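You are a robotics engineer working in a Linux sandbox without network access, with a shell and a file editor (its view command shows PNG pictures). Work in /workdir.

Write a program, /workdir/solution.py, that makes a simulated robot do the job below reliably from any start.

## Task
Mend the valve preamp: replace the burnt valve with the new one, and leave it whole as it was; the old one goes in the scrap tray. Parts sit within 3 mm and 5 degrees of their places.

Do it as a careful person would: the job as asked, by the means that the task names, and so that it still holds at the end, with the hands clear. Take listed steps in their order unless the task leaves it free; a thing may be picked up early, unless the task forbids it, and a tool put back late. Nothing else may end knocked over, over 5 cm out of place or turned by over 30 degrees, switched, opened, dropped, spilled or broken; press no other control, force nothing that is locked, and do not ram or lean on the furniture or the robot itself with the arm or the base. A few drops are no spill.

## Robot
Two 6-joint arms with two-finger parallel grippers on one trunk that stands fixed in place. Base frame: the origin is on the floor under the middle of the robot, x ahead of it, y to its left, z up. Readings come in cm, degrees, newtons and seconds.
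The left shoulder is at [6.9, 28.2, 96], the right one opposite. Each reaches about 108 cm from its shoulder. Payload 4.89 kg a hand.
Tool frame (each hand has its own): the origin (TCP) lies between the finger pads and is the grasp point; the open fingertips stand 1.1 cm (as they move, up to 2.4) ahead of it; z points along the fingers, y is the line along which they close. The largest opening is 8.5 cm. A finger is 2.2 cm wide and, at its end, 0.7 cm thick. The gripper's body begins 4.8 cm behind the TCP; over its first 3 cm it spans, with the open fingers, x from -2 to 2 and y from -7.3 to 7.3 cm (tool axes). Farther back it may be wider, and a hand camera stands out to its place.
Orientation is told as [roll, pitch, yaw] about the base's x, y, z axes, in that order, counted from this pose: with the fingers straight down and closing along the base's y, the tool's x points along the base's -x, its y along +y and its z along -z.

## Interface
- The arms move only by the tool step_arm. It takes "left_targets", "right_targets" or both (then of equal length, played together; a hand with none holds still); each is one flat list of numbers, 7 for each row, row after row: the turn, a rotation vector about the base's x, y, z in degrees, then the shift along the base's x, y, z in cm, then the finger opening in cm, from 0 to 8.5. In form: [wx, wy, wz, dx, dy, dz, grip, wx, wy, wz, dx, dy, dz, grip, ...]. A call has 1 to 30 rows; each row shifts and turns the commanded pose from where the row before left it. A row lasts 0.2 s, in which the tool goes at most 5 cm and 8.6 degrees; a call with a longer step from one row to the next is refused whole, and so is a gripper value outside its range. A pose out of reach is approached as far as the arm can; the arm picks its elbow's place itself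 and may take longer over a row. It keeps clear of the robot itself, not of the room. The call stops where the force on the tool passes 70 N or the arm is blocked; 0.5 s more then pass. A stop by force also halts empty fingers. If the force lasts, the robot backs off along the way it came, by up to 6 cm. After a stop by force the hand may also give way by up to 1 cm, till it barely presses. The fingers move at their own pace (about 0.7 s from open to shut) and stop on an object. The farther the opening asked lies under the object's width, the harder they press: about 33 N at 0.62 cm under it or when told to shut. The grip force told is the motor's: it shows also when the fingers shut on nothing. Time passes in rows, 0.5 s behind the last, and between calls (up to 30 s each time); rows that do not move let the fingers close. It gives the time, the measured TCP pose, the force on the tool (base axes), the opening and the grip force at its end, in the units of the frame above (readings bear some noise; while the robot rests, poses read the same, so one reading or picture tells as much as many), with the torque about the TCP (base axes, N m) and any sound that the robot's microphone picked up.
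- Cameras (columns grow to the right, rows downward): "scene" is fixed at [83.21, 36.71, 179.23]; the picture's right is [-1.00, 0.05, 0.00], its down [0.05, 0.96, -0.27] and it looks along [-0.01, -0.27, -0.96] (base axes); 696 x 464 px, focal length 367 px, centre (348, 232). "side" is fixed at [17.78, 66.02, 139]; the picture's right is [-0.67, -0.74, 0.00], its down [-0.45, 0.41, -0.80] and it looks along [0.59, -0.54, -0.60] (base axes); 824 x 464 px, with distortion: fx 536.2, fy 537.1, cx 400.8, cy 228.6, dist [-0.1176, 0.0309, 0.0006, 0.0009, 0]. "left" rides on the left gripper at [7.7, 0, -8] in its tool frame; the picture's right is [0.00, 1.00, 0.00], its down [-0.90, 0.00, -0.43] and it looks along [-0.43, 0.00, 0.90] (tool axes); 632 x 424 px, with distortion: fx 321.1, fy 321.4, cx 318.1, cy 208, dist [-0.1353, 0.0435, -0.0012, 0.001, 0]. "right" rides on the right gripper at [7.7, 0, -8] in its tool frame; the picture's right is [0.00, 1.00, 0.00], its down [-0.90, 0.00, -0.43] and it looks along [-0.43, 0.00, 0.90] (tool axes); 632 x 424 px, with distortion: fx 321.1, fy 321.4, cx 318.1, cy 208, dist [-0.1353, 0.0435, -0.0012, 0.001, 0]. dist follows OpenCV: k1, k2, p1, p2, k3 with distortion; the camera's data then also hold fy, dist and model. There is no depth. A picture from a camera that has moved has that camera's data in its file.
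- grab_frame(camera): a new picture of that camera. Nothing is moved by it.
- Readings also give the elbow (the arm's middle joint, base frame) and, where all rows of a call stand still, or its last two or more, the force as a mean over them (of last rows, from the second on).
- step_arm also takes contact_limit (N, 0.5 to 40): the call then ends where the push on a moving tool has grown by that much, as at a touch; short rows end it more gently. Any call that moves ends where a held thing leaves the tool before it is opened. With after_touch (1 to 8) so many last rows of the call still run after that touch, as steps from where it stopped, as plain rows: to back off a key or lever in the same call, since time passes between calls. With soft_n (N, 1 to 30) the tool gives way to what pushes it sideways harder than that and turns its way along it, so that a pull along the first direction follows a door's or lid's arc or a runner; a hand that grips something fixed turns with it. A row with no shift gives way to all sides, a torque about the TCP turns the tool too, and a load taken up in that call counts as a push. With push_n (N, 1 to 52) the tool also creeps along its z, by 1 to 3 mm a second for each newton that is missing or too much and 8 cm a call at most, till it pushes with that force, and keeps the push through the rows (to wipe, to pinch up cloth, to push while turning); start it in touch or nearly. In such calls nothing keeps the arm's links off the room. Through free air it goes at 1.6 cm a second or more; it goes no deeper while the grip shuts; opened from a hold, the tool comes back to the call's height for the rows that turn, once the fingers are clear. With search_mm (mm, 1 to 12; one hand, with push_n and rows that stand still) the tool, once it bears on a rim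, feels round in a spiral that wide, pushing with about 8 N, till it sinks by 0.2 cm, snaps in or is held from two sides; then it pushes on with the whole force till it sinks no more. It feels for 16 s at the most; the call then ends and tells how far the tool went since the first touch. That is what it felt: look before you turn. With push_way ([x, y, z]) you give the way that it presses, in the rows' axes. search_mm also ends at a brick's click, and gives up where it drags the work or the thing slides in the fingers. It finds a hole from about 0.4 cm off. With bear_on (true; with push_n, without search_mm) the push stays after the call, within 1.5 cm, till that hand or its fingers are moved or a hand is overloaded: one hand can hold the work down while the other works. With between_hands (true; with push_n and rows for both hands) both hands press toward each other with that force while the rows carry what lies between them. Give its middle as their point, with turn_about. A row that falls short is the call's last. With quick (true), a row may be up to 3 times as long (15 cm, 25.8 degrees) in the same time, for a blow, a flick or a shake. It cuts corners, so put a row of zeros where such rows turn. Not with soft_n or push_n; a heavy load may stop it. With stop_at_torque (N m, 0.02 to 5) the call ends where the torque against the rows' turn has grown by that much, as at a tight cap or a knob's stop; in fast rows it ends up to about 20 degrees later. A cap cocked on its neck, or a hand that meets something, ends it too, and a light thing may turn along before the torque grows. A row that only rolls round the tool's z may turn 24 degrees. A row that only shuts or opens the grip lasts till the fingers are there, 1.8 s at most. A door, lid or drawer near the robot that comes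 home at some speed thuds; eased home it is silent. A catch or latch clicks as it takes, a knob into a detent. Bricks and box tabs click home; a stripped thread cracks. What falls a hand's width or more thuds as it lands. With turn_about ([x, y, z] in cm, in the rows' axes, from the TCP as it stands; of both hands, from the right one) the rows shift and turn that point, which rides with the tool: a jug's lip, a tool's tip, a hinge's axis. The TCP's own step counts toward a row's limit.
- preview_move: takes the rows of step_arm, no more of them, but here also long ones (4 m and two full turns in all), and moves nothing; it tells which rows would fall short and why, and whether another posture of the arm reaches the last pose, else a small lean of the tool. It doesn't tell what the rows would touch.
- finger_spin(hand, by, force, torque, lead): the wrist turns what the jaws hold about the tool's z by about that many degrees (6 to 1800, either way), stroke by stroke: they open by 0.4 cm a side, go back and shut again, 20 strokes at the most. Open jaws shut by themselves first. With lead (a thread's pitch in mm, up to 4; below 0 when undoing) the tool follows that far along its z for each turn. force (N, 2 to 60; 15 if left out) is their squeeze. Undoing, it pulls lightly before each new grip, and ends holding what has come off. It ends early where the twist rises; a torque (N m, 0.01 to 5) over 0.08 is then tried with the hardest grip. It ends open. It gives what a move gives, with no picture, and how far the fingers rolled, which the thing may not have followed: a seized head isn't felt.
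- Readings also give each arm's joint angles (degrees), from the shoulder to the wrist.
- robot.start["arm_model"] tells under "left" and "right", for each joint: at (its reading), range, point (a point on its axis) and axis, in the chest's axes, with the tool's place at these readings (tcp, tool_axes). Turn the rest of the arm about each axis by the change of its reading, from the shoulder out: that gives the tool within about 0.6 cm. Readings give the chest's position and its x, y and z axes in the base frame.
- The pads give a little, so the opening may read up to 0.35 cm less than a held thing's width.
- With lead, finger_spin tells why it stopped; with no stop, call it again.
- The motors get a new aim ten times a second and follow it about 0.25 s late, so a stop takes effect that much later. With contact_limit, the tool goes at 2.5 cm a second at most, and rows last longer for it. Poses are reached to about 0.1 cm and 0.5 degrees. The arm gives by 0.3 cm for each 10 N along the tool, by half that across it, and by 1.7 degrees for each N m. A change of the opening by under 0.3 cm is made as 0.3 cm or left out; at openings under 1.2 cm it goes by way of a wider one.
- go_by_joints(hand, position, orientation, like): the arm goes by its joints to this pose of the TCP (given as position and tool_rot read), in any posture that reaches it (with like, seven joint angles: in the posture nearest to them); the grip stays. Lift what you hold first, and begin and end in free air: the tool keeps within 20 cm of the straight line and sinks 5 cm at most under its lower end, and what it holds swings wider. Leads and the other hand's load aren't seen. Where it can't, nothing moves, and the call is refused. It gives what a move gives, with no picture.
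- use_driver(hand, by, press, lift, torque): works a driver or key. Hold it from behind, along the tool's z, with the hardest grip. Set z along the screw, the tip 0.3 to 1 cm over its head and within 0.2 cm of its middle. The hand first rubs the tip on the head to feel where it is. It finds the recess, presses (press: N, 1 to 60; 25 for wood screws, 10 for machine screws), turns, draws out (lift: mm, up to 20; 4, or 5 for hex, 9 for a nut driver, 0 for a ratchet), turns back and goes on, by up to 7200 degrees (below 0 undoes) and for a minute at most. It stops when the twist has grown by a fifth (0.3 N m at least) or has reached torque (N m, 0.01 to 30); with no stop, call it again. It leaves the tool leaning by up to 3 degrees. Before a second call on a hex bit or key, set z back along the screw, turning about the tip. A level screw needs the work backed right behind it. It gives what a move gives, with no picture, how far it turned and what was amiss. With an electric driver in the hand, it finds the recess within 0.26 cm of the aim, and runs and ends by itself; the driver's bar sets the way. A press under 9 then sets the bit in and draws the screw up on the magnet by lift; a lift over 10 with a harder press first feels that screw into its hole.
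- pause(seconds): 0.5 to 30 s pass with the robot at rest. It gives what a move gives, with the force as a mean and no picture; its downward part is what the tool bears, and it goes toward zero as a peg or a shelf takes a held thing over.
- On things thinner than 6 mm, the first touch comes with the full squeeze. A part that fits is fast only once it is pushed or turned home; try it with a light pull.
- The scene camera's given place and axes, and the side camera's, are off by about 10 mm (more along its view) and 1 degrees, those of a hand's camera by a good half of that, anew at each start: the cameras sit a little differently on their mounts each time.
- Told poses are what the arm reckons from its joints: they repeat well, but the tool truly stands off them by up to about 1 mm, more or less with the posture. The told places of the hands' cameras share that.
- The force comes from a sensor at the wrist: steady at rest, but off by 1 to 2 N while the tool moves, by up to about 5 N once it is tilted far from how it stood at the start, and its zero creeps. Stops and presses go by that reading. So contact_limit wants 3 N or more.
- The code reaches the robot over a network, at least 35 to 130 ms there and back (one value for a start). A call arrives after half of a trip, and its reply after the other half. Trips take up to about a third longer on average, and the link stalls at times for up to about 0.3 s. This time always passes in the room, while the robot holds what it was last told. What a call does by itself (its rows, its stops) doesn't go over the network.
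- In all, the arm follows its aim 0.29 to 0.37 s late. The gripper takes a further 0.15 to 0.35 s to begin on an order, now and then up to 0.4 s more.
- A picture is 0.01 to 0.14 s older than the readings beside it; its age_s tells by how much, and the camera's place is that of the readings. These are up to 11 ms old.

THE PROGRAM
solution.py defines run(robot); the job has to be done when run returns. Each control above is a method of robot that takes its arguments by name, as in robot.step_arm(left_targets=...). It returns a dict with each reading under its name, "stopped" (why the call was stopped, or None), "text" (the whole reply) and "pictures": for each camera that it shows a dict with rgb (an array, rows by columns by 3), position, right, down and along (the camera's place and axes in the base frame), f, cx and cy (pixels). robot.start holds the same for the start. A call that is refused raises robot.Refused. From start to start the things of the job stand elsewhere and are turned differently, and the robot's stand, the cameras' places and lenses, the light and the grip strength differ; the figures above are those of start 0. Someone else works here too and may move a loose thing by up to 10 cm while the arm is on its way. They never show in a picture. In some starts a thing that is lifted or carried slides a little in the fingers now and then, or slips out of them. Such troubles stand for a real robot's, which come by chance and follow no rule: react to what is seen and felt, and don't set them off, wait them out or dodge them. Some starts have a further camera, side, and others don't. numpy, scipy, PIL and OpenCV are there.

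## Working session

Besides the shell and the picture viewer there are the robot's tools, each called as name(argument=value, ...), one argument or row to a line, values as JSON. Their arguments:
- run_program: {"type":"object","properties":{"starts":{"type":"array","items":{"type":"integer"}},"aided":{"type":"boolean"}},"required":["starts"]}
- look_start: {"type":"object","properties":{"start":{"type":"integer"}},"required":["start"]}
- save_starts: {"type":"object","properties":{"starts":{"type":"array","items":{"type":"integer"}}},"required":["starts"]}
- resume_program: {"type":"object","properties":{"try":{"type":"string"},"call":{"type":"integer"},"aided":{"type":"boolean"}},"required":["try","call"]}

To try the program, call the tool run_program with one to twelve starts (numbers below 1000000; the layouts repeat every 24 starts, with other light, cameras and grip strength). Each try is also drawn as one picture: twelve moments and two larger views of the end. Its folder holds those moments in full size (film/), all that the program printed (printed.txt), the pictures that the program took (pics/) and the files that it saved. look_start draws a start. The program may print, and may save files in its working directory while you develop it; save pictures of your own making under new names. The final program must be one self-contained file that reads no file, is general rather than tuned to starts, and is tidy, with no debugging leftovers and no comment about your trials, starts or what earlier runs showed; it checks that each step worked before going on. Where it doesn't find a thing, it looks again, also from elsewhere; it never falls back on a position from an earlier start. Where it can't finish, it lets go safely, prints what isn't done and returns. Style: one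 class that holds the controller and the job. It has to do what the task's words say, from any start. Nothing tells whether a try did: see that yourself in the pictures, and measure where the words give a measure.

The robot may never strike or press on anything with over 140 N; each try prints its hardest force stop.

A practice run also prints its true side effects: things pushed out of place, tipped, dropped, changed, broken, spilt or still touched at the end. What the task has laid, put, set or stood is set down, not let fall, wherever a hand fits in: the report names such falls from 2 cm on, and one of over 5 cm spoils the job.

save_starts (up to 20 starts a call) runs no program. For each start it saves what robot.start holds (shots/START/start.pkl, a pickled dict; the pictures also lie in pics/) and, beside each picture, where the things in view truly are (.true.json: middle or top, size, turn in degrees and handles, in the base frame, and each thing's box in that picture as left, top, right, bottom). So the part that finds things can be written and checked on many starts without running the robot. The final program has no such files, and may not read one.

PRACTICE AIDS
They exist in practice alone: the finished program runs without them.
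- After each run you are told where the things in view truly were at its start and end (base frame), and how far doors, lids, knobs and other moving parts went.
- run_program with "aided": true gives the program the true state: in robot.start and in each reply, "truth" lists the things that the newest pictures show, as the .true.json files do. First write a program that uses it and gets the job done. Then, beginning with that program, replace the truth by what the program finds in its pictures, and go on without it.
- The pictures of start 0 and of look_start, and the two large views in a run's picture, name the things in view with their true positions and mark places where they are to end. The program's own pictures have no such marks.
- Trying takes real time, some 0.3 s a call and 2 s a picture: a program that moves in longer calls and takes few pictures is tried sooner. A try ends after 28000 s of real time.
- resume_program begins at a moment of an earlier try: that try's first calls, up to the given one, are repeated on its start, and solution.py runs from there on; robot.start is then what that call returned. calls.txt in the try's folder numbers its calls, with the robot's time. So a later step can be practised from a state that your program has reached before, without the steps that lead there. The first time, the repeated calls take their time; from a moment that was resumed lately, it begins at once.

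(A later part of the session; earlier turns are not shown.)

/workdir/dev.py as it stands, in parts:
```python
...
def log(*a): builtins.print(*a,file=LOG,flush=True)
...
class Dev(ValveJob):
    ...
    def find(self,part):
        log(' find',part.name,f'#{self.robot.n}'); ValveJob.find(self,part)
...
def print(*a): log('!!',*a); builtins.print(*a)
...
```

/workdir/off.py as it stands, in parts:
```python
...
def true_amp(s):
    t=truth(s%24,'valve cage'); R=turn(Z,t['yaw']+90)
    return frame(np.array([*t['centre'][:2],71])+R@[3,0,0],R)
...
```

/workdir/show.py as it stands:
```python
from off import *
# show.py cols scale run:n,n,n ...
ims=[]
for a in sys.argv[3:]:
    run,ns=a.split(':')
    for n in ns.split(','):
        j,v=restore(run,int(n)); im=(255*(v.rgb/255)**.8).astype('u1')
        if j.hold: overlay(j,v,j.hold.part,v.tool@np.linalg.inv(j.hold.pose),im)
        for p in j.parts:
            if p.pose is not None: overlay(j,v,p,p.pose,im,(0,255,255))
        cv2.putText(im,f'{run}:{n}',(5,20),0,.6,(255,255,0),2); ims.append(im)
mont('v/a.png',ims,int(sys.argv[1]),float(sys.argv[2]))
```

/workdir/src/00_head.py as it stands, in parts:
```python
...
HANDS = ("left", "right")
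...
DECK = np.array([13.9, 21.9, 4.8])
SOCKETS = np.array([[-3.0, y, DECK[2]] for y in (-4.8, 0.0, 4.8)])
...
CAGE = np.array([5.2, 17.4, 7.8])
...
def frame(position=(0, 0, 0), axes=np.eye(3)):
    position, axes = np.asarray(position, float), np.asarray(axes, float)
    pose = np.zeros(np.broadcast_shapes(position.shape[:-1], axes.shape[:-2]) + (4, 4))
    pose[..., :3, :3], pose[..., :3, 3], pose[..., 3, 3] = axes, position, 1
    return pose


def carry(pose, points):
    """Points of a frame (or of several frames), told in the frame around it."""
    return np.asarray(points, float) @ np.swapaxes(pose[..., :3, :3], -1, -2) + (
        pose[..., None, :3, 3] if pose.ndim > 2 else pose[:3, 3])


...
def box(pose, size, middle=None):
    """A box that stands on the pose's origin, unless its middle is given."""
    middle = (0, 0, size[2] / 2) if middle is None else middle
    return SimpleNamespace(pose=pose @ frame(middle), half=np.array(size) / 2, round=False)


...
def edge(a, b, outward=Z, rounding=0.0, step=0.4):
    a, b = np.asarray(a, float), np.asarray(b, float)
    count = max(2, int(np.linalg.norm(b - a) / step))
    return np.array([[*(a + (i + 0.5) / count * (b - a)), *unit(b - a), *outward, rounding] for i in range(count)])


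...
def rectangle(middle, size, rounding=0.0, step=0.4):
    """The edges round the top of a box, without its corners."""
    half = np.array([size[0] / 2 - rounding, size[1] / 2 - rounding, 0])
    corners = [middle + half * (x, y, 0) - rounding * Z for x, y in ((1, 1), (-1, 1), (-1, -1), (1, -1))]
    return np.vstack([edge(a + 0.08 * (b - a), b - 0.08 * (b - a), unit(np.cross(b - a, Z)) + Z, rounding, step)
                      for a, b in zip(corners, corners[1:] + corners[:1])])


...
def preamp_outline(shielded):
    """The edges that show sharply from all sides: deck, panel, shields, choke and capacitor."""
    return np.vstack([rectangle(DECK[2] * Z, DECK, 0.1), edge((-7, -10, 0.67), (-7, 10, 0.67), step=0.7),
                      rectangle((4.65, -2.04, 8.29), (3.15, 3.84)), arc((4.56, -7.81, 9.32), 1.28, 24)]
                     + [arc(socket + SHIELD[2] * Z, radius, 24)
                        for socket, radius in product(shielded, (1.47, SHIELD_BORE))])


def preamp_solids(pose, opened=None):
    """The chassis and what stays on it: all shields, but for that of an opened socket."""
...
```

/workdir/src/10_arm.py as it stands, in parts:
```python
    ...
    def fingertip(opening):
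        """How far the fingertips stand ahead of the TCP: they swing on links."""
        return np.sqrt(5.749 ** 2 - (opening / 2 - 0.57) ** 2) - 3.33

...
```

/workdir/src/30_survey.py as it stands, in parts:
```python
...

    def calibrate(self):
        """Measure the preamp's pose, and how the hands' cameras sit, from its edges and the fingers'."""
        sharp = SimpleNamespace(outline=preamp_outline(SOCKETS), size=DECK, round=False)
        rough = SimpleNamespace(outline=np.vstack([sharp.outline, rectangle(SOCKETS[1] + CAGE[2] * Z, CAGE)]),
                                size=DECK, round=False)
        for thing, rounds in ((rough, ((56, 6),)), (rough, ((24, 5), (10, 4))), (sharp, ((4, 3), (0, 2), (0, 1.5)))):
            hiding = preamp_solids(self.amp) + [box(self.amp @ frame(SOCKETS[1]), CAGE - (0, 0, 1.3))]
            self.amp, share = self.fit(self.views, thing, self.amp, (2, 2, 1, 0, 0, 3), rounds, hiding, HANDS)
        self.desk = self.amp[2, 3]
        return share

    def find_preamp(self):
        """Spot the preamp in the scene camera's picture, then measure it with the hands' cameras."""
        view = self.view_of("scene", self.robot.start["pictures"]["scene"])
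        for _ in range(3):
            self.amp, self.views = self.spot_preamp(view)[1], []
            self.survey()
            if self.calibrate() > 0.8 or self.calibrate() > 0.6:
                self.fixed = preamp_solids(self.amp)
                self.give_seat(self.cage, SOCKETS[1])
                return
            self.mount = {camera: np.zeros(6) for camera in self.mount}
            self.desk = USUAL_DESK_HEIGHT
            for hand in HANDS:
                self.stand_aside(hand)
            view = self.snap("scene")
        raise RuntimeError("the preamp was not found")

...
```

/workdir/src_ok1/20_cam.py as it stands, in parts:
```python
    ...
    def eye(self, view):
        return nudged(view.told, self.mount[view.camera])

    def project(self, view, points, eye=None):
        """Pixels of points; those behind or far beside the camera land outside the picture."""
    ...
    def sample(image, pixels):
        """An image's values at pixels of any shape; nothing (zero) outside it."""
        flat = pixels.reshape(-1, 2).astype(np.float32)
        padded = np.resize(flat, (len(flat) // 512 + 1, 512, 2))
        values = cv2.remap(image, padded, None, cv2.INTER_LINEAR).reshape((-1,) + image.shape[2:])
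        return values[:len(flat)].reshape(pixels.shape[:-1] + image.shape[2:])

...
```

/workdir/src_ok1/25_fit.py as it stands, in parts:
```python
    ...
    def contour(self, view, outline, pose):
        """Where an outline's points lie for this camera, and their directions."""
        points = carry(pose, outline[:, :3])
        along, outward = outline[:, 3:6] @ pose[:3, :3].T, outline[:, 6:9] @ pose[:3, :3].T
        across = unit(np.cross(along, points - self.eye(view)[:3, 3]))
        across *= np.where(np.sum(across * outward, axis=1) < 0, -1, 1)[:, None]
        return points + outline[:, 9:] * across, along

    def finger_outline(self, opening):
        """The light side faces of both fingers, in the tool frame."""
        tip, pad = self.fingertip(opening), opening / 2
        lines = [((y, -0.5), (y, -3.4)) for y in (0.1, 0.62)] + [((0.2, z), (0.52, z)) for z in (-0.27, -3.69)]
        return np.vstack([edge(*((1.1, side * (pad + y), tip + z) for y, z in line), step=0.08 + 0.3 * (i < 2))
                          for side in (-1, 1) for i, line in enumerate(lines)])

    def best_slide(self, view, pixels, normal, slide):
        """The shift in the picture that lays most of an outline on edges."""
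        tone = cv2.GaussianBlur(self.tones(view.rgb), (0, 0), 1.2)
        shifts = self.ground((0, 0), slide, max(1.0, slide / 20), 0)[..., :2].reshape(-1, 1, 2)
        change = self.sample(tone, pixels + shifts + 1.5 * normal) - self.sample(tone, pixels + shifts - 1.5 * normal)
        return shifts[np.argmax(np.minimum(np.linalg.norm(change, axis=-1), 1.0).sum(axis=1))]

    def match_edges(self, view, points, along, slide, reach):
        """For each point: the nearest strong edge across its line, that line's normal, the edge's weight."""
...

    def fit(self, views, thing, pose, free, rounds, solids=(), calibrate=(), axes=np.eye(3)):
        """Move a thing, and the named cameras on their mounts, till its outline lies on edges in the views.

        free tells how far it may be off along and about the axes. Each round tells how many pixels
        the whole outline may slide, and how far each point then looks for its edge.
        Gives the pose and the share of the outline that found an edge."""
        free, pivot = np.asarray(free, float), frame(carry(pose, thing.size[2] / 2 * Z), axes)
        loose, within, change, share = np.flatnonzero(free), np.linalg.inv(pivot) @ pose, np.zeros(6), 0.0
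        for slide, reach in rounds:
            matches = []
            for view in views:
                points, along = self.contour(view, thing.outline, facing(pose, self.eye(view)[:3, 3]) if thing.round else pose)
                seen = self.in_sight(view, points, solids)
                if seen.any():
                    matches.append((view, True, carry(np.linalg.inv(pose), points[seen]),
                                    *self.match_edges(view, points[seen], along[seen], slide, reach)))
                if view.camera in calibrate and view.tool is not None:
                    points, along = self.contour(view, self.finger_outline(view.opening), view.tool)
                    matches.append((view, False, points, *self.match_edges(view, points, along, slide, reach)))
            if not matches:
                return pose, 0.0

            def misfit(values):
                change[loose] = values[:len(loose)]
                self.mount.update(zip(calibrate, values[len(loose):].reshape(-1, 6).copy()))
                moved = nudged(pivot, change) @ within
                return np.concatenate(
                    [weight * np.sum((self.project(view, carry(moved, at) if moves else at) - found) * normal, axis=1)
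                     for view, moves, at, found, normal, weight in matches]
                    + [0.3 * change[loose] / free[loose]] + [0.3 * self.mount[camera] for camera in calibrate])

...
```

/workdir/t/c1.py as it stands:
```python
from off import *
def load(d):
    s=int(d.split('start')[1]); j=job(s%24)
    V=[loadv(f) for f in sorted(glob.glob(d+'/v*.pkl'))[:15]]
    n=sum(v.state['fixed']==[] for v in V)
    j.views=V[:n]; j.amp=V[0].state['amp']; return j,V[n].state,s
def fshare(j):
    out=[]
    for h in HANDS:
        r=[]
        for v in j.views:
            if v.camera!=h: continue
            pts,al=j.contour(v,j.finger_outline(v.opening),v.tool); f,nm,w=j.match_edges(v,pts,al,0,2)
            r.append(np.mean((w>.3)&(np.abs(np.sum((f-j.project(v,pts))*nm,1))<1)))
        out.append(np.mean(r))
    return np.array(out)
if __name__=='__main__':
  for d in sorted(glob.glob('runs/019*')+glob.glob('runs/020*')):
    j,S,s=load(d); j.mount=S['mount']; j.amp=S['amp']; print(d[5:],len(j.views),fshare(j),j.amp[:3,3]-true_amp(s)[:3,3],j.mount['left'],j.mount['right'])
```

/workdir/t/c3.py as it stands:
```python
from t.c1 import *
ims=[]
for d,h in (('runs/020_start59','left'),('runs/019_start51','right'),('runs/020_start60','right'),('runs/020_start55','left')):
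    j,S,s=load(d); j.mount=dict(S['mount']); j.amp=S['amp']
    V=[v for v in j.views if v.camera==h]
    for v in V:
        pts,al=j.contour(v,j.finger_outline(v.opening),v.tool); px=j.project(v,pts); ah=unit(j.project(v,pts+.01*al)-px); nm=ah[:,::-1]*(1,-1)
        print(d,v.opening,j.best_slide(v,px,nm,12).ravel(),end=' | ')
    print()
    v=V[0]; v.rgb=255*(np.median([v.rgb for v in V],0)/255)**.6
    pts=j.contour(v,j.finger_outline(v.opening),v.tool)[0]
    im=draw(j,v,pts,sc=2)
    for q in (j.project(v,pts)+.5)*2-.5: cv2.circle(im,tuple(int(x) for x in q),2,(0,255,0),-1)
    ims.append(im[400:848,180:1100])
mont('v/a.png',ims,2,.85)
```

View /workdir/v/a.png

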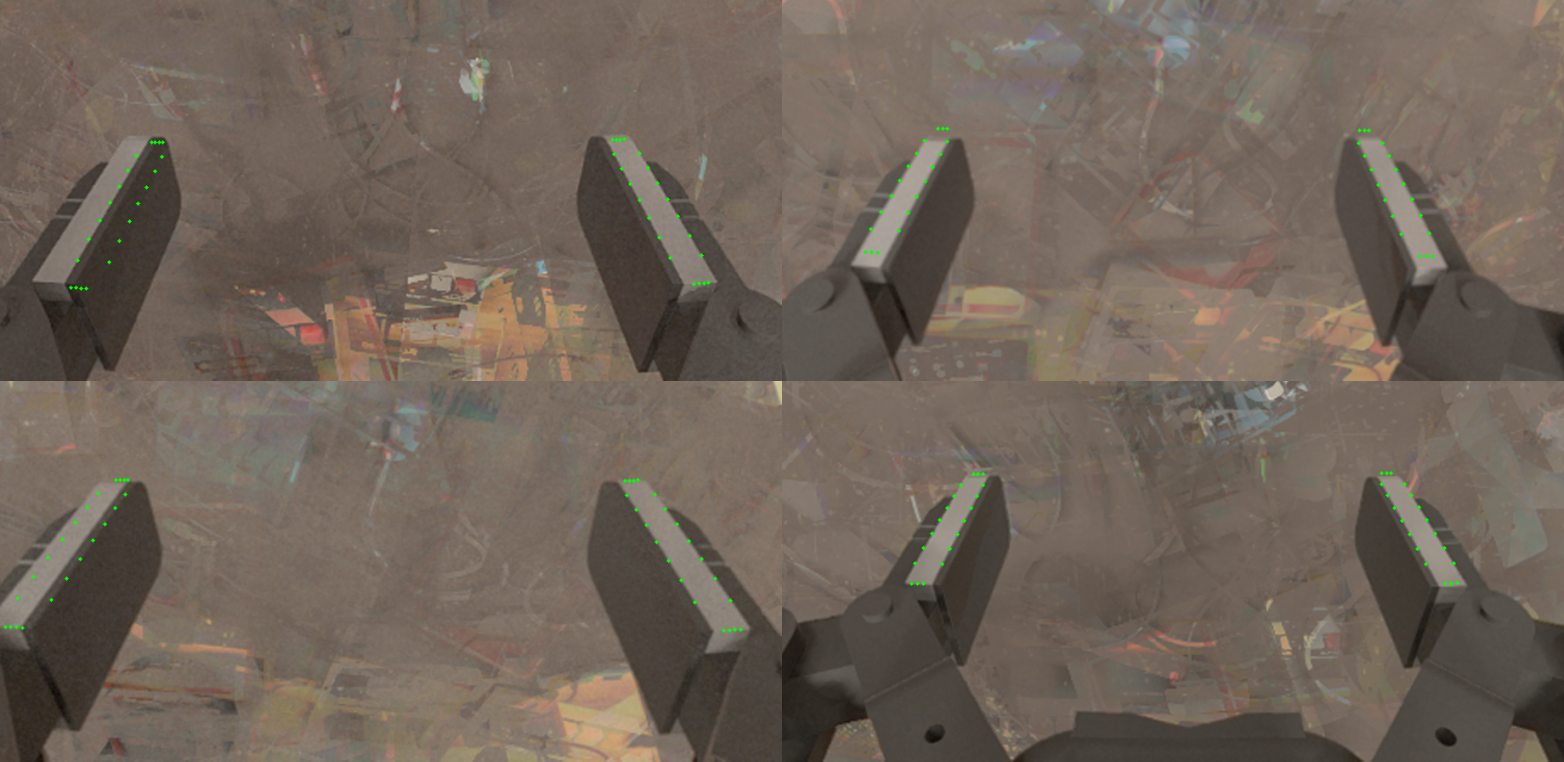

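```bash
cd /workdir && cp -r src src_ok2 && python3 - <<'EOF'
import re
p='src/25_fit.py'; s=open(p).read()
a=s.index("    def finger_outline("); b=s.index("    def best_slide(")
s=s[:a]+s[b:]
s=s.replace("def fit(self, views, thing, pose, free, rounds, solids=(), calibrate=(), axes=np.eye(3)):\n        \"\"\"Move a thing, and the named cameras on their mounts, till its outline lies on edges in the views.\n",
"def fit(self, views, thing, pose, free, rounds, solids=(), fingers=(), axes=np.eye(3)):\n        \"\"\"Move a thing till its outline lies on edges in the views; with matched fingers, the cameras too.\n")
s=s.replace("""np.zeros(6), 0.0
        for slide, reach in rounds:
            matches = []
""","""np.zeros(6), 0.0
        cameras = HANDS if fingers else ()
        for slide, reach in rounds:
            matches = list(fingers)
""")
a=s.index("                if view.camera in calibrate and"); b=s.index("            if not matches:")
s=s[:a]+s[b:]
s=s.replace("zip(calibrate,","zip(cameras,").replace("for camera in calibrate","for camera in cameras")
open(p,'w').write(s)
p='src/30_survey.py'; s=open(p).read()
s=s.replace('''    def calibrate(self):
''','''    def match_fingers(self, hand):
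        """The edges of the fingers' light side faces, next to their black pads, in a hand's pictures."""
        views = [view for view in self.views if view.camera == hand]
        first, ticks = views[0], np.arange(-2.4, 2.45, 0.08)
        tip, pad = self.fingertip(first.opening), first.opening / 2
        grey = cv2.GaussianBlur(np.log(np.median([view.rgb for view in views], axis=0).mean(axis=-1) + 8), (0, 0), 1.0)
        shifts = np.stack(np.meshgrid(ticks, ticks, ticks), -1).reshape(-1, 3)

        def shade(places):
            points = [(x, side * (pad + y), tip + z) for x, y, z in places for side in (-1, 1)]
            moved = carry(first.tool, points) - (shifts @ first.told[:3, :3].T)[:, None]
            return self.sample(grey, self.project(first, moved, first.told))

        face = shade(product([1.1], (0.22, 0.5), (-0.42, -2.0, -3.55)))
        black = shade(product((1.05, 0.4), [0], (-0.6, -2.0, -3.3)))
        self.mount[hand] = np.append(shifts[np.argmax(face.mean(axis=1) - face.std(axis=1) - black.mean(axis=1))], np.zeros(3))
        lines = [((y, -0.5), (y, -3.4), 0.38) for y in (0.1, 0.62)] + [((0.2, z), (0.52, z), 0.08) for z in (-0.27, -3.69)]
        outline = np.vstack([edge(*((1.1, side * (pad + y), tip + z) for y, z in ends), step=step)
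                             for side in (-1, 1) for *ends, step in lines])
        contours = [(view, *self.contour(view, outline, view.tool)) for view in views]
        return [(view, False, points, *self.match_edges(view, points, along, 0, 4)) for view, points, along in contours]

    def calibrate(self):
''')
s=s.replace('''                                size=DECK, round=False)
        for thing, rounds''','''                                size=DECK, round=False)
        fingers = self.match_fingers("left") + self.match_fingers("right")
        for thing, rounds''').replace("rounds, hiding, HANDS)","rounds, hiding, fingers)")
open(p,'w').write(s)
EOF
sed -i 's/j.finger_outline(v.opening)/finger_outline(j,v.opening)/' t/c1.py t/c3.py && cat >> off.py <<'EOF'
def finger_outline(self, opening):
    tip, pad = self.fingertip(opening), opening / 2
    lines = [((y, -0.5), (y, -3.4)) for y in (0.1, 0.62)] + [((0.2, z), (0.52, z)) for z in (-0.27, -3.69)]
    return np.vstack([edge(*((1.1, side * (pad + y), tip + z) for y, z in line), step=0.08 + 0.3 * (i < 2)) for side in (-1, 1) for i, line in enumerate(lines)])
EOF
cat > t/c4.py <<'EOF'
from t.c1 import *
for d in sorted(glob.glob('runs/019*')+glob.glob('runs/020*'))[int(sys.argv[1])::2]:
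    j,S,s=load(d); t=time.time()
    for h in HANDS: j.match_fingers(h)
    f0=fshare(j); t=time.time()-t
    a=j.calibrate(); e1=j.amp[:3,3]-true_amp(s)[:3,3]; f1=fshare(j)
    print(d[5:],'%.1fs'%t,f0,'%.2f'%a,f1,e1,j.mount['left']-S['mount']['left'],j.mount['right']-S['mount']['right'],flush=True)
EOF
./py -m t.c4 0 > /tmp/a & ./py -m t.c4 1 > /tmp/b; wait; sort /tmp/a /tmp/b
```

```text
019_start48 1.6s [0.14 0.15] 0.78 [0.99 0.88] [ 0.1   0.03 -0.06] [-0.01 -0.    0.01 -0.    0.03 -0.02] [ 0.01  0.03  0.    0.06 -0.    0.06]
019_start49 1.3s [0.34 0.33] 0.76 [0.72 0.81] [ 0.07  0.08 -0.01] [-0.02  0.06 -0.11  0.07  0.06  0.  ] [-0.01 -0.03  0.05 -0.07  0.03 -0.06]
019_start50 1.6s [0.57 0.09] 0.85 [0.97 0.96] [-0.01 -0.1  -0.  ] [-0.  0. -0.  0.  0. -0.] [-0.  0.  0.  0.  0. -0.]
019_start51 1.3s [0.28 0.48] 0.83 [0.82 0.7 ] [-0.01 -0.15  0.06] [-0.01  0.02 -0.01  0.03  0.02 -0.07] [ 0.   -0.03  0.05 -0.05 -0.01  0.  ]
019_start52 1.5s [0.22 0.39] 0.85 [0.86 0.97] [-0.02 -0.03 -0.03] [ 0.01  0.02 -0.01  0.03 -0.01 -0.05] [ 0.   -0.    0.   -0.   -0.   -0.01]
019_start64 1.4s [0.11 0.46] 0.76 [0.67 0.92] [ 0.04 -0.    0.06] [-0.05  0.08 -0.11  0.09  0.09 -0.29] [ 0.01 -0.02  0.   -0.13 -0.11 -0.06]
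019_start67 1.9s [0.06 0.47] 0.86 [0.64 0.96] [0.08 0.06 0.07] [ 0.01  0.1  -0.13  0.14 -0.02 -0.03] [ 0.   -0.   -0.   -0.01 -0.    0.01]
019_start70 1.9s [0.09 0.15] 0.80 [0.93 0.79] [ 0.12 -0.01  0.05] [-0.01  0.   -0.    0.01  0.01 -0.03] [-0.01 -0.03  0.06 -0.04  0.02 -0.03]
020_start50 1.2s [0.58 0.11] 0.85 [0.96 0.95] [-0.01 -0.1  -0.02] [ 0. -0.  0. -0. -0.  0.] [-0.  0.  0.  0. -0.  0.]
020_start54 1.5s [0.33 0.67] 0.84 [0.69 0.96] [-0.01  0.07 -0.04] [ 0.    0.04 -0.06  0.05  0.01 -0.04] [-0.    0.   -0.   -0.   -0.   -0.01]
020_start55 1.5s [0.56 0.44] 0.81 [0.83 0.84] [ 0.17  0.15 -0.05] [-0. -0.  0. -0.  0. -0.] [-0. -0.  0. -0. -0. -0.]
020_start56 1.0s [0.38 0.14] 0.65 [0.97 0.55] [-0.01  0.09 -0.06] [-0.   -0.    0.01 -0.02  0.01 -0.  ] [-0.11 -0.85  1.51 -1.28  0.51 -0.23]
020_start57 1.6s [0.2  0.22] 0.87 [0.98 0.97] [0.02 0.13 0.01] [-0.  0. -0.  0.  0. -0.] [-0.    0.   -0.    0.    0.   -0.01]
020_start58 1.4s [0.56 0.58] 0.90 [0.94 0.95] [ 0.08  0.   -0.05] [ 0. -0.  0. -0. -0. -0.] [-0. -0. -0. -0.  0.  0.]
020_start59 1.6s [0.65 0.2 ] 0.89 [0.96 0.88] [0.14 0.06 0.01] [ 0.35  0.32  0.33  0.67 -0.63 -0.03] [ 0.02 -0.01  0.02 -0.   -0.06  0.13]
020_start60 1.8s [0.17 0.35] 0.85 [0.99 0.8 ] [ 0.1  -0.09  0.02] [-0.01  0.    0.02  0.02  0.01 -0.01] [ 0.08  0.07  0.1   0.16 -0.12 -0.08]
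020_start61 1.3s [0.37 0.46] 0.91 [0.99 0.95] [ 0.03  0.02 -0.06] [-0. -0.  0. -0. -0.  0.] [-0.  0. -0.  0.  0.  0.]
020_start62 1.5s [0.2  0.51] 0.89 [0.91 0.93] [ 0.08 -0.04 -0.01] [ 0. -0.  0. -0. -0.  0.] [-0.   -0.    0.   -0.    0.   -0.01]
020_start64 1.5s [0.12 0.44] 0.77 [0.67 0.91] [ 0.07 -0.03  0.05] [-0.02  0.09 -0.13  0.08  0.   -0.22] [ 0.03 -0.01 -0.   -0.08 -0.17 -0.01]
020_start70 0.9s [0.08 0.67] 0.82 [0.87 0.87] [0.11 0.01 0.06] [-0.    0.   -0.    0.    0.   -0.01] [-0.   -0.   -0.   -0.    0.   -0.01]
```

```bash
cd /workdir && python3 - <<'EOF'
p='src/30_survey.py'; s=open(p).read()
a=s.index("    def match_fingers("); b=s.index("    def find_preamp(")
s=s[:a]+'''    def finger_outline(self, opening):
        """The light side faces of both fingers, in the tool frame."""
        tip, pad = self.fingertip(opening), opening / 2
        lines = [((0.1, -0.5), (0.1, -3.4), (-1, 0), 0.38), ((0.62, -0.5), (0.62, -3.4), (1, 0), 0.38),
                 ((0.2, -0.27), (0.52, -0.27), (0, 1), 0.08), ((0.2, -3.69), (0.52, -3.69), (0, -1), 0.08)]
        return np.vstack([edge(*((1.1, side * (pad + y), tip + z) for y, z in ends), (0, side * out, ahead), step=step)
                          for side in (-1, 1) for *ends, (out, ahead), step in lines])

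    def centre_camera(self, hand):
        """Shift a hand's camera on its mount till it sees the fingers' faces lighter than what is round them."""
        views, ticks = [view for view in self.views if view.camera == hand], np.arange(-2.4, 2.45, 0.08)
        first, outline = views[0], self.finger_outline(views[0].opening)[::2]
        grey = np.log(np.median([view.rgb for view in views], axis=0).mean(axis=-1) + 8)
        shifts = np.stack(np.meshgrid(ticks, ticks, ticks), -1).reshape(-1, 1, 3)
        inside, outside = (self.sample(cv2.GaussianBlur(grey, (0, 0), 1.2), self.project(
            first, carry(first.tool, outline[:, :3] + by * outline[:, 6:9]) - shifts @ first.told[:3, :3].T, first.told))
            for by in (-0.08, 0.08))
        self.mount[hand] = np.append(shifts[np.argmax(np.clip(inside - outside, -0.3, 0.3).sum(axis=1))], np.zeros(3))

    def match_fingers(self):
        """The fingers' edges in the survey, as fit takes them."""
        contours = [(view, *self.contour(view, self.finger_outline(view.opening), view.tool)) for view in self.views]
        return [(view, False, points, *self.match_edges(view, points, along, 0, 4)) for view, points, along in contours]

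    def calibrate(self):
        """Measure the preamp's pose, and how the hands' cameras sit, from its edges and the fingers'."""
        sharp = SimpleNamespace(outline=preamp_outline(SOCKETS), size=DECK, round=False)
        rough = SimpleNamespace(outline=np.vstack([sharp.outline, rectangle(SOCKETS[1] + CAGE[2] * Z, CAGE)]),
                                size=DECK, round=False)
        for hand in HANDS:
            self.centre_camera(hand)
        for thing, rounds in ((rough, ((56, 6), (24, 5), (10, 4))), (sharp, ((4, 3), (0, 2), (0, 1.5)))):
            hiding = preamp_solids(self.amp) + [box(self.amp @ frame(SOCKETS[1]), CAGE - (0, 0, 1.3))]
            self.amp, share = self.fit(self.views, thing, self.amp, (2, 2, 1, 0, 0, 3), rounds, hiding,
                                       self.match_fingers())
        self.desk = self.amp[2, 3]
        return share

'''+s[b:]
open(p,'w').write(s)
EOF
sed -i 's/j.match_fingers(h)/j.centre_camera(h)/' t/c4.py; ./py -m t.c4 0 > /tmp/a & ./py -m t.c4 1 > /tmp/b; wait; sort /tmp/a /tmp/b
```

```text
019_start48 2.2s [0.91 0.58] 0.82 [0.99 0.95] [ 0.09  0.02 -0.07] [-0.   -0.    0.   -0.    0.02  0.  ] [-0.    0.    0.    0.    0.01  0.  ]
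019_start49 1.9s [0.7  0.67] 0.90 [0.96 0.96] [ 0.08  0.08 -0.06] [ 0.  0.  0. -0. -0.  0.] [-0. -0.  0. -0.  0. -0.]
019_start50 2.2s [0.18 0.28] 0.86 [0.97 0.96] [-0.01 -0.1  -0.  ] [ 0. -0.  0.  0. -0.  0.] [ 0.  0. -0.  0. -0. -0.]
019_start51 2.2s [0.47 0.5 ] 0.85 [0.88 0.71] [-0.01 -0.15  0.05] [-0.   -0.    0.01 -0.    0.01 -0.02] [-0.   -0.03  0.04 -0.04  0.01 -0.01]
019_start52 2.7s [0.81 0.39] 0.89 [0.96 0.97] [-0.02 -0.02 -0.03] [-0. -0.  0. -0.  0. -0.] [ 0. -0. -0. -0. -0.  0.]
019_start64 2.3s [0.2  0.46] 0.78 [0.94 0.92] [-0.    0.04  0.01] [ 0.   -0.    0.01 -0.   -0.    0.  ] [-0. -0. -0. -0.  0. -0.]
019_start67 2.7s [0.52 0.31] 0.88 [0.96 0.96] [0.09 0.08 0.03] [ 0.  0. -0.  0. -0.  0.] [-0. -0.  0.  0.  0. -0.]
019_start70 2.1s [0.21 0.25] 0.81 [0.9  0.87] [0.11 0.   0.06] [ 0.  0.  0.  0. -0.  0.] [-0. -0.  0. -0.  0. -0.]
020_start50 2.4s [0.58 0.29] 0.86 [0.96 0.95] [-0.01 -0.1  -0.02] [ 0. -0.  0. -0. -0.  0.] [ 0.  0. -0.  0. -0.  0.]
020_start54 2.2s [0.3  0.19] 0.87 [0.95 0.96] [-0.01  0.07 -0.06] [ 0. -0.  0. -0. -0.  0.] [-0. -0.  0. -0.  0. -0.]
020_start55 2.1s [0.56 0.49] 0.81 [0.82 0.84] [ 0.17  0.15 -0.05] [-0.   -0.    0.   -0.    0.01 -0.01] [ 0. -0.  0. -0. -0.  0.]
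020_start56 2.6s [0.41 0.58] 0.89 [0.97 0.95] [-0.02  0.07 -0.04] [-0.  0. -0.  0.  0. -0.] [ 0. -0. -0. -0. -0.  0.]
020_start57 2.1s [0.42 0.5 ] 0.87 [0.98 0.97] [0.02 0.13 0.02] [-0.  0. -0. -0.  0. -0.] [ 0.    0.    0.    0.   -0.    0.01]
020_start58 2.6s [0.56 0.22] 0.90 [0.94 0.95] [ 0.08  0.   -0.05] [ 0. -0.  0. -0. -0. -0.] [-0.  0. -0. -0. -0. -0.]
020_start59 2.7s [0.52 0.27] 0.90 [0.96 0.92] [0.13 0.06 0.01] [ 0.35  0.32  0.33  0.66 -0.62 -0.03] [ 0.02 -0.    0.01  0.   -0.05  0.09]
020_start60 3.5s [0.79 0.42] 0.88 [0.98 0.8 ] [ 0.09 -0.1   0.03] [-0.    0.    0.    0.    0.   -0.01] [ 0.08  0.07  0.1   0.16 -0.11 -0.09]
020_start61 2.5s [0.37 0.46] 0.91 [0.99 0.95] [ 0.03  0.02 -0.06] [-0. -0.  0.  0.  0.  0.] [ 0.  0. -0.  0. -0.  0.]
020_start62 2.7s [0.2  0.38] 0.89 [0.91 0.93] [ 0.08 -0.04 -0.01] [-0.  0. -0.  0.  0.  0.] [ 0.  0. -0.  0. -0. -0.]
020_start64 2.3s [0.19 0.44] 0.77 [0.84 0.93] [0.03 0.03 0.01] [-0.   -0.   -0.   -0.   -0.   -0.02] [ 0.   -0.    0.   -0.02 -0.02 -0.01]
020_start70 3.9s [0.19 0.26] 0.82 [0.85 0.87] [0.11 0.01 0.06] [-0.  0. -0.  0.  0. -0.] [-0. -0.  0. -0.  0. -0.]
```

```bash
cd /workdir && for s in 58 59 62; do echo == $s; awk '/snap home/{f=1} f' runs/020_start$s/log.txt | grep -e measure -e '!!' -e 'find' -e confirm -e 'grip ' | head -24 | cut -c1-150; done
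```

```text
== 58
!! shield: it does not snap home
 find shield #249
   measure shield v43 0.23 False [80.9  -0.78 72.4 ] err [-6.2  -0.18 -7.6 ] tilt 90/1
   measure shield v45 0.19 True [81.41 -0.74 72.93] err [-5.69 -0.14 -7.07] tilt 96/1
   measure shield v47 0.33 False [85.66 -0.93 77.2 ] err [-1.44 -0.33 -2.8 ] tilt 90/1
   measure shield v52 0.57 True [87.05 -0.6  79.99] err [-0.05 -0.   -0.01] tilt 1/1
 grip shield #297 right tilt 10 cam down open 4.5 cost 0.1/3.5 at [87.   -0.99 82.31] 1.6s
   confirm shield v54 0.79 [-0.01  0.02  0.  ] err [-0.06  0.02 -0.01] tilt 1/1
 grip cage #329 left tilt 10 cam down open 6.8 cost 0.1/0.6 at [77.24 18.34 76.87] 0.1s
   confirm cage v56 0.52 [-0.01 -0.3   0.  ] err [ 0.03  0.2  -0.05] tilt 0/0
!! cage: it does not find its way in
!! cage: it met something before it was down
!! cage: it met something before it was down
   confirm cage v65 0.46 [-0.07  1.41  0.  ] err [ 0.01 -0.59 -0.05] tilt 0/0
 grip cage #391 left tilt 10 cam down open 6.8 cost 0.1/0.6 at [76.21 23.66 76.87] 0.1s
   confirm cage v66 0.53 [0.03 0.81 0.  ] err [ 0.04  0.22 -0.05] tilt 0/0
!! cage: it has moved
 grip cage #394 left tilt 10 cam down open 6.8 cost 0.1/0.6 at [76.24 24.47 76.87] 0.1s
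   confirm cage v67 0.51 [-0.   -0.04  0.  ] err [ 0.04  0.18 -0.05] tilt 0/0
!! cage: it does not snap home
 find cage #442
   measure cage v73 0.55 False [87.11  2.82 79.65] err [ 0.01  0.02 -0.05] tilt 0/0
 grip cage #458 left tilt 10 cam down open 6.8 cost 0.1/0.5 at [87.12  3.18 81.67] 0.0s
   confirm cage v75 0.57 [ 0.01 -0.08  0.  ] err [ 0.02 -0.06 -0.05] tilt 0/0
== 59
!! shield: it does not snap home
 find shield #223
   measure shield v38 0.53 True [96.19 -4.21 71.97] err [  8.99 -13.51  -8.03] tilt 86/1
 grip shield #240 None 2.4s
!! shield: no hand can get at it
 find shield #240
   measure shield v43 0.39 True [94.88  7.12 77.91] err [ 7.68 -2.18 -2.09] tilt 78/1
 grip shield #258 left tilt 60 cam down open 4.5 cost 1.7/11.3 at [94.68  8.97 79.73] 2.7s
   confirm shield v45 0.26 None err [ 7.68 -2.18 -2.09] tilt 78/1
!! shield: the shield is not where it was
 find shield #263
   measure shield v49 0.53 False [95.87 -4.28 72.52] err [  8.67 -13.58  -7.48] tilt 90/1
 grip shield #281 None 1.9s
 grip shield #281 None 2.6s
!! shield: no hand can get at it
 find shield #281
   measure shield v54 0.37 True [100.66  -1.85  72.21] err [ 13.46 -11.15  -7.79] tilt 97/1
 grip shield #296 right tilt 60 cam down open 4.5 cost 1.7/12.4 at [101.08  -1.76  73.66] 2.0s
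   confirm shield v56 0.08 None err [ 13.46 -11.15  -7.79] tilt 97/1
!! shield: the shield is not where it was
 find shield #300
   measure shield v60 0.54 False [93.61 -3.76 72.52] err [  6.41 -13.06  -7.48] tilt 90/1
 grip shield #315 None 2.2s
 grip shield #315 left tilt 110 cam up open 4.5 cost 1.6/8.5 at [93.29 -3.22 74.15] 2.5s
== 62
!! shield: it does not snap home
 find shield #224
   measure shield v39 0.40 True [77.93 -8.7  72.94] err [ -3.97 -13.    -7.06] tilt 99/1
 grip shield #241 None 3.6s
!! shield: no hand can get at it
 find shield #241
   measure shield v44 0.56 False [81.17  1.47 77.24] err [-0.73 -2.83 -2.76] tilt 90/1
 grip shield #256 right tilt 60 cam up open 4.5 cost 3.7/8.8 at [81.15 -1.02 79.12] 3.4s
 grip shield #256 right tilt 60 cam down open 4.5 cost 3.7/10.2 at [81.15 -1.02 79.12] 4.1s
   confirm shield v46 0.31 [-1.33  0.29  0.  ] err [-2.07 -2.54 -2.76] tilt 90/1
!! shield: it has moved
 grip shield #260 right tilt 60 cam up open 4.5 cost 3.7/10.1 at [79.75 -0.72 79.12] 3.6s
 grip shield #260 right tilt 60 cam down open 4.5 cost 3.7/11.6 at [79.75 -0.72 79.12] 4.4s
   confirm shield v47 0.27 None err [-2.07 -2.54 -2.76] tilt 90/1
!! shield: the shield is not where it was
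 find shield #263
   measure shield v51 0.39 True [ 86.91 -11.23  72.5 ] err [  5.01 -15.53  -7.5 ] tilt 76/1
 grip shield #283 None 3.2s
!! shield: no hand can get at it
 find shield #283
   measure shield v56 0.54 False [ 86.84 -11.09  72.44] err [  4.94 -15.39  -7.56] tilt 90/1
 grip shield #298 None 2.7s
 grip shield #298 None 3.4s
!! shield: no hand can get at it
```

```bash
cd /workdir && ./py show.py 3 0.7 020_start59:49,50,60 020_start62:44,45,56
```

```text
(no output)
```

View /workdir/v/a.png

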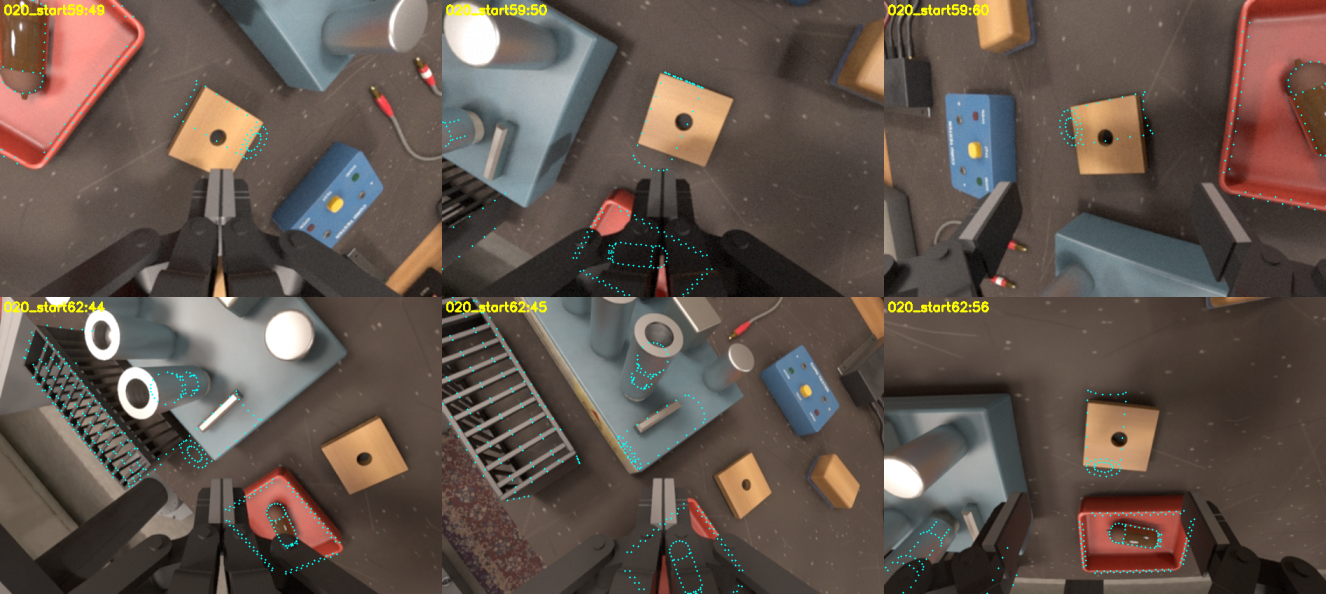

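```bash
cd /workdir && cat > t/s2.py <<'EOF'
import re,glob,numpy as np
np.set_printoptions(precision=2,suppress=True,linewidth=170)
rows={}
for d in sorted(glob.glob('runs/019_*')+glob.glob('runs/020_*')):
    L=open(d+'/log.txt').read().splitlines(); part=None
    for i,l in enumerate(L):
        m=re.match(r'   hold (\D+) v',l)
        if m: part=m.group(1); hl=l
        if l.startswith('   give') and part in('cage','new valve') and 'amp' in L[i-1]:
            give=np.array([float(x) for x in re.search(r'\[(.*?)\]',l).group(1).split()]); out=[]; k=i+1
            while L[k].strip().startswith('#'):
                p=np.array(eval(re.search(r'\[(.*?)\]',L[k]).group(0))); S='[0, 0, -1]' in L[k]
                t=('S' if S else '')+('%.2f'%(p[2]-give[2]))+(str((p-give)[:2])+('IN' if ' IN' in L[k] else L[k].split('-1] ')[1][:30]) if S else '')+('snap' if 'snap' in L[k] else '')
                if not out or out[-1]!=t: out.append(t)
                k+=1
            if L[k].startswith('   press'):
                z=float(re.search(r'\[(.*?)\]',L[k]).group(1).split()[2]); k+=1; P=[]
                while k<len(L) and L[k].strip().startswith('#'): P.append(L[k]); k+=1
                T=[x for x in P if 'TOUCH' in x]
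                if T:
                    a=eval(re.findall(r'\[.*?\]',T[-1])[0]); r=eval(re.findall(r'\[.*?\]',T[-1])[1]); out.append('| P %.2f tilt %.0f'%(a[2]-z,np.hypot(*r[:2])))
                out.append('snap' if any('snap' in x for x in P) else 'NO')
            rows.setdefault(part,[]).append(' '.join([d[7:9]+d[14:],*out,hl[hl.find('err'):hl.find('tilt')]]))
for p,r in rows.items(): print(p); print('\n'.join(r))
EOF
./py t/s2.py
```

```text
new valve
9_48 0.71 0.16 0.15 | P 0.17 tilt 0 snap err [ 0.15  0.16 -0.07] 
9_49 0.60 0.48 0.43 S-0.06[ 0.11 -0.11] the right : [0.15, -0.05, -0. -0.05 | P 0.13 tilt 6 snap err [ 0.06  0.06 -0.17] 
9_50 0.57 0.38 -0.04 | P 0.12 tilt 0 snap err [-0.15  0.16 -0.21] 
9_51 0.60 0.50 0.35 0.19 0.05 | P 0.05 tilt 0 snap err [ 0.04 -0.09 -0.03] 
9_52 0.37 -0.15 | P 0.12 tilt 0 snap err [-0.01  0.13 -0.28] 
9_67 0.77 0.24 | P 0.17 tilt 12 snap err [0.18 0.17 0.16] 
9_70 0.51 0.50 S-0.08[-0.26  0.05]IN -0.08 | P -0.02 tilt 6 snap err [ 0.04  0.03 -0.19] 
0_50 0.50 0.30 -0.08 | P 0.15 tilt 0 snap err [-0.07  0.07 -0.28] 
0_54 0.71 0.14 | P 0.18 tilt 0 snap err [ 0.13  0.11 -0.07] 
0_55 0.78 0.66 0.63 S0.08[0.22 0.3 ] the left : [0.28, 0.27, -0.12 0.15 | P 0.18 tilt 0 snap err [0.38 0.21 0.11] 
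0_56 0.58 0.43 0.01 | P 0.11 tilt 12 snap err [ 0.03  0.09 -0.12] 
0_57 0.68 0.48 0.12 | P 0.19 tilt 0 snap err [0.06 0.16 0.01] 
0_58 0.67 0.66 0.68 S0.09[-0.13 -0.18]IN 0.08 | P 0.16 tilt 0 snap err [ 0.03  0.08 -0.12] 
0_59 0.45 0.44 0.45 0.44 S-0.15[-0.14 -0.16]IN -0.15 | P -0.03 tilt 12 snap err [ 0.01  0.11 -0.2 ] 
0_61 0.60 0.49 0.47 S-0.02[-0.18 -0.1 ]IN -0.02 | P 0.22 tilt 0 snap err [ 0.19  0.11 -0.22] 
0_62 0.47 -0.10 -0.11 | P 0.18 tilt 0 snap err [ 0.13  0.1  -0.29] 
0_64 0.55 0.43 0.30 -0.01 -0.02 | P 0.12 tilt 0 snap err [-0.03  0.1  -0.04] 
0_70 0.32 0.30 S-0.28[-0.25  0.  ]IN -0.28 | P 0.05 tilt 0 snap err [ 0.18 -0.05 -0.31] 
cage
9_48 1.13 1.09 | P 0.21 tilt 0 snap err [ 0.03 -0.09 -0.1 ] 
9_49 1.11 0.53 | P 0.16 tilt 0 snap err [ 0.11  0.02 -0.04] 
9_51 1.07 0.49 | P 0.12 tilt 0 snap err [-0.09 -0.44  0.13] 
9_52 1.03 0.52 | P 0.18 tilt 0 snap err [-0.05  0.19 -0.06] 
9_67 1.22 1.09 1.04 | P 0.06 tilt 0 snap err [ 0.06 -0.17  0.12] 
9_70 1.09 1.00 0.50 | P 0.07 tilt 0 snap err [ 0.13 -0.03  0.12] 
0_50 1.00 0.47 | P 0.17 tilt 0 snap err [-0.05 -0.07 -0.11] 
0_54 1.11 0.94 0.50 | P 0.21 tilt 0 snap err [-0.03  0.11 -0.12] 
0_55 1.22 1.21 | P 0.18 tilt 0 snap err [-0.03  0.41 -0.01] 
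0_56 0.79 0.28 | P 0.20 tilt 0 snap err [-0.02 -0.01 -0.07] 
0_57 1.01 0.53 | P 0.08 tilt 0 snap err [-0.04  0.16  0.03] 
0_58 4.15 4.14 S3.45[ 0.24 -0.41]IN 3.42 err [ 0.05 -0.24  0.92] 
0_58 4.12 4.07 S1.71[ 0.2 -1.5]IN 1.71 S1.09[-0.05 -1.9 ]IN 1.09 | P 0.03 tilt 0 NO err [ 0.06 -0.23  0.91] 
0_58 0.70 0.46 | P 0.16 tilt 0 snap err [ 0.08 -0.12 -0.05] 
0_61 1.03 0.89 0.53 | P 0.23 tilt 0 snap err [ 0.05 -0.07 -0.09] 
0_64 1.09 0.91 0.52 | P 0.15 tilt 0 snap err [-0.11 -0.11  0.01] 
0_70 1.06 0.56 | P 0.07 tilt 0 snap err [ 0.15 -0.16 -0.  ] 
```

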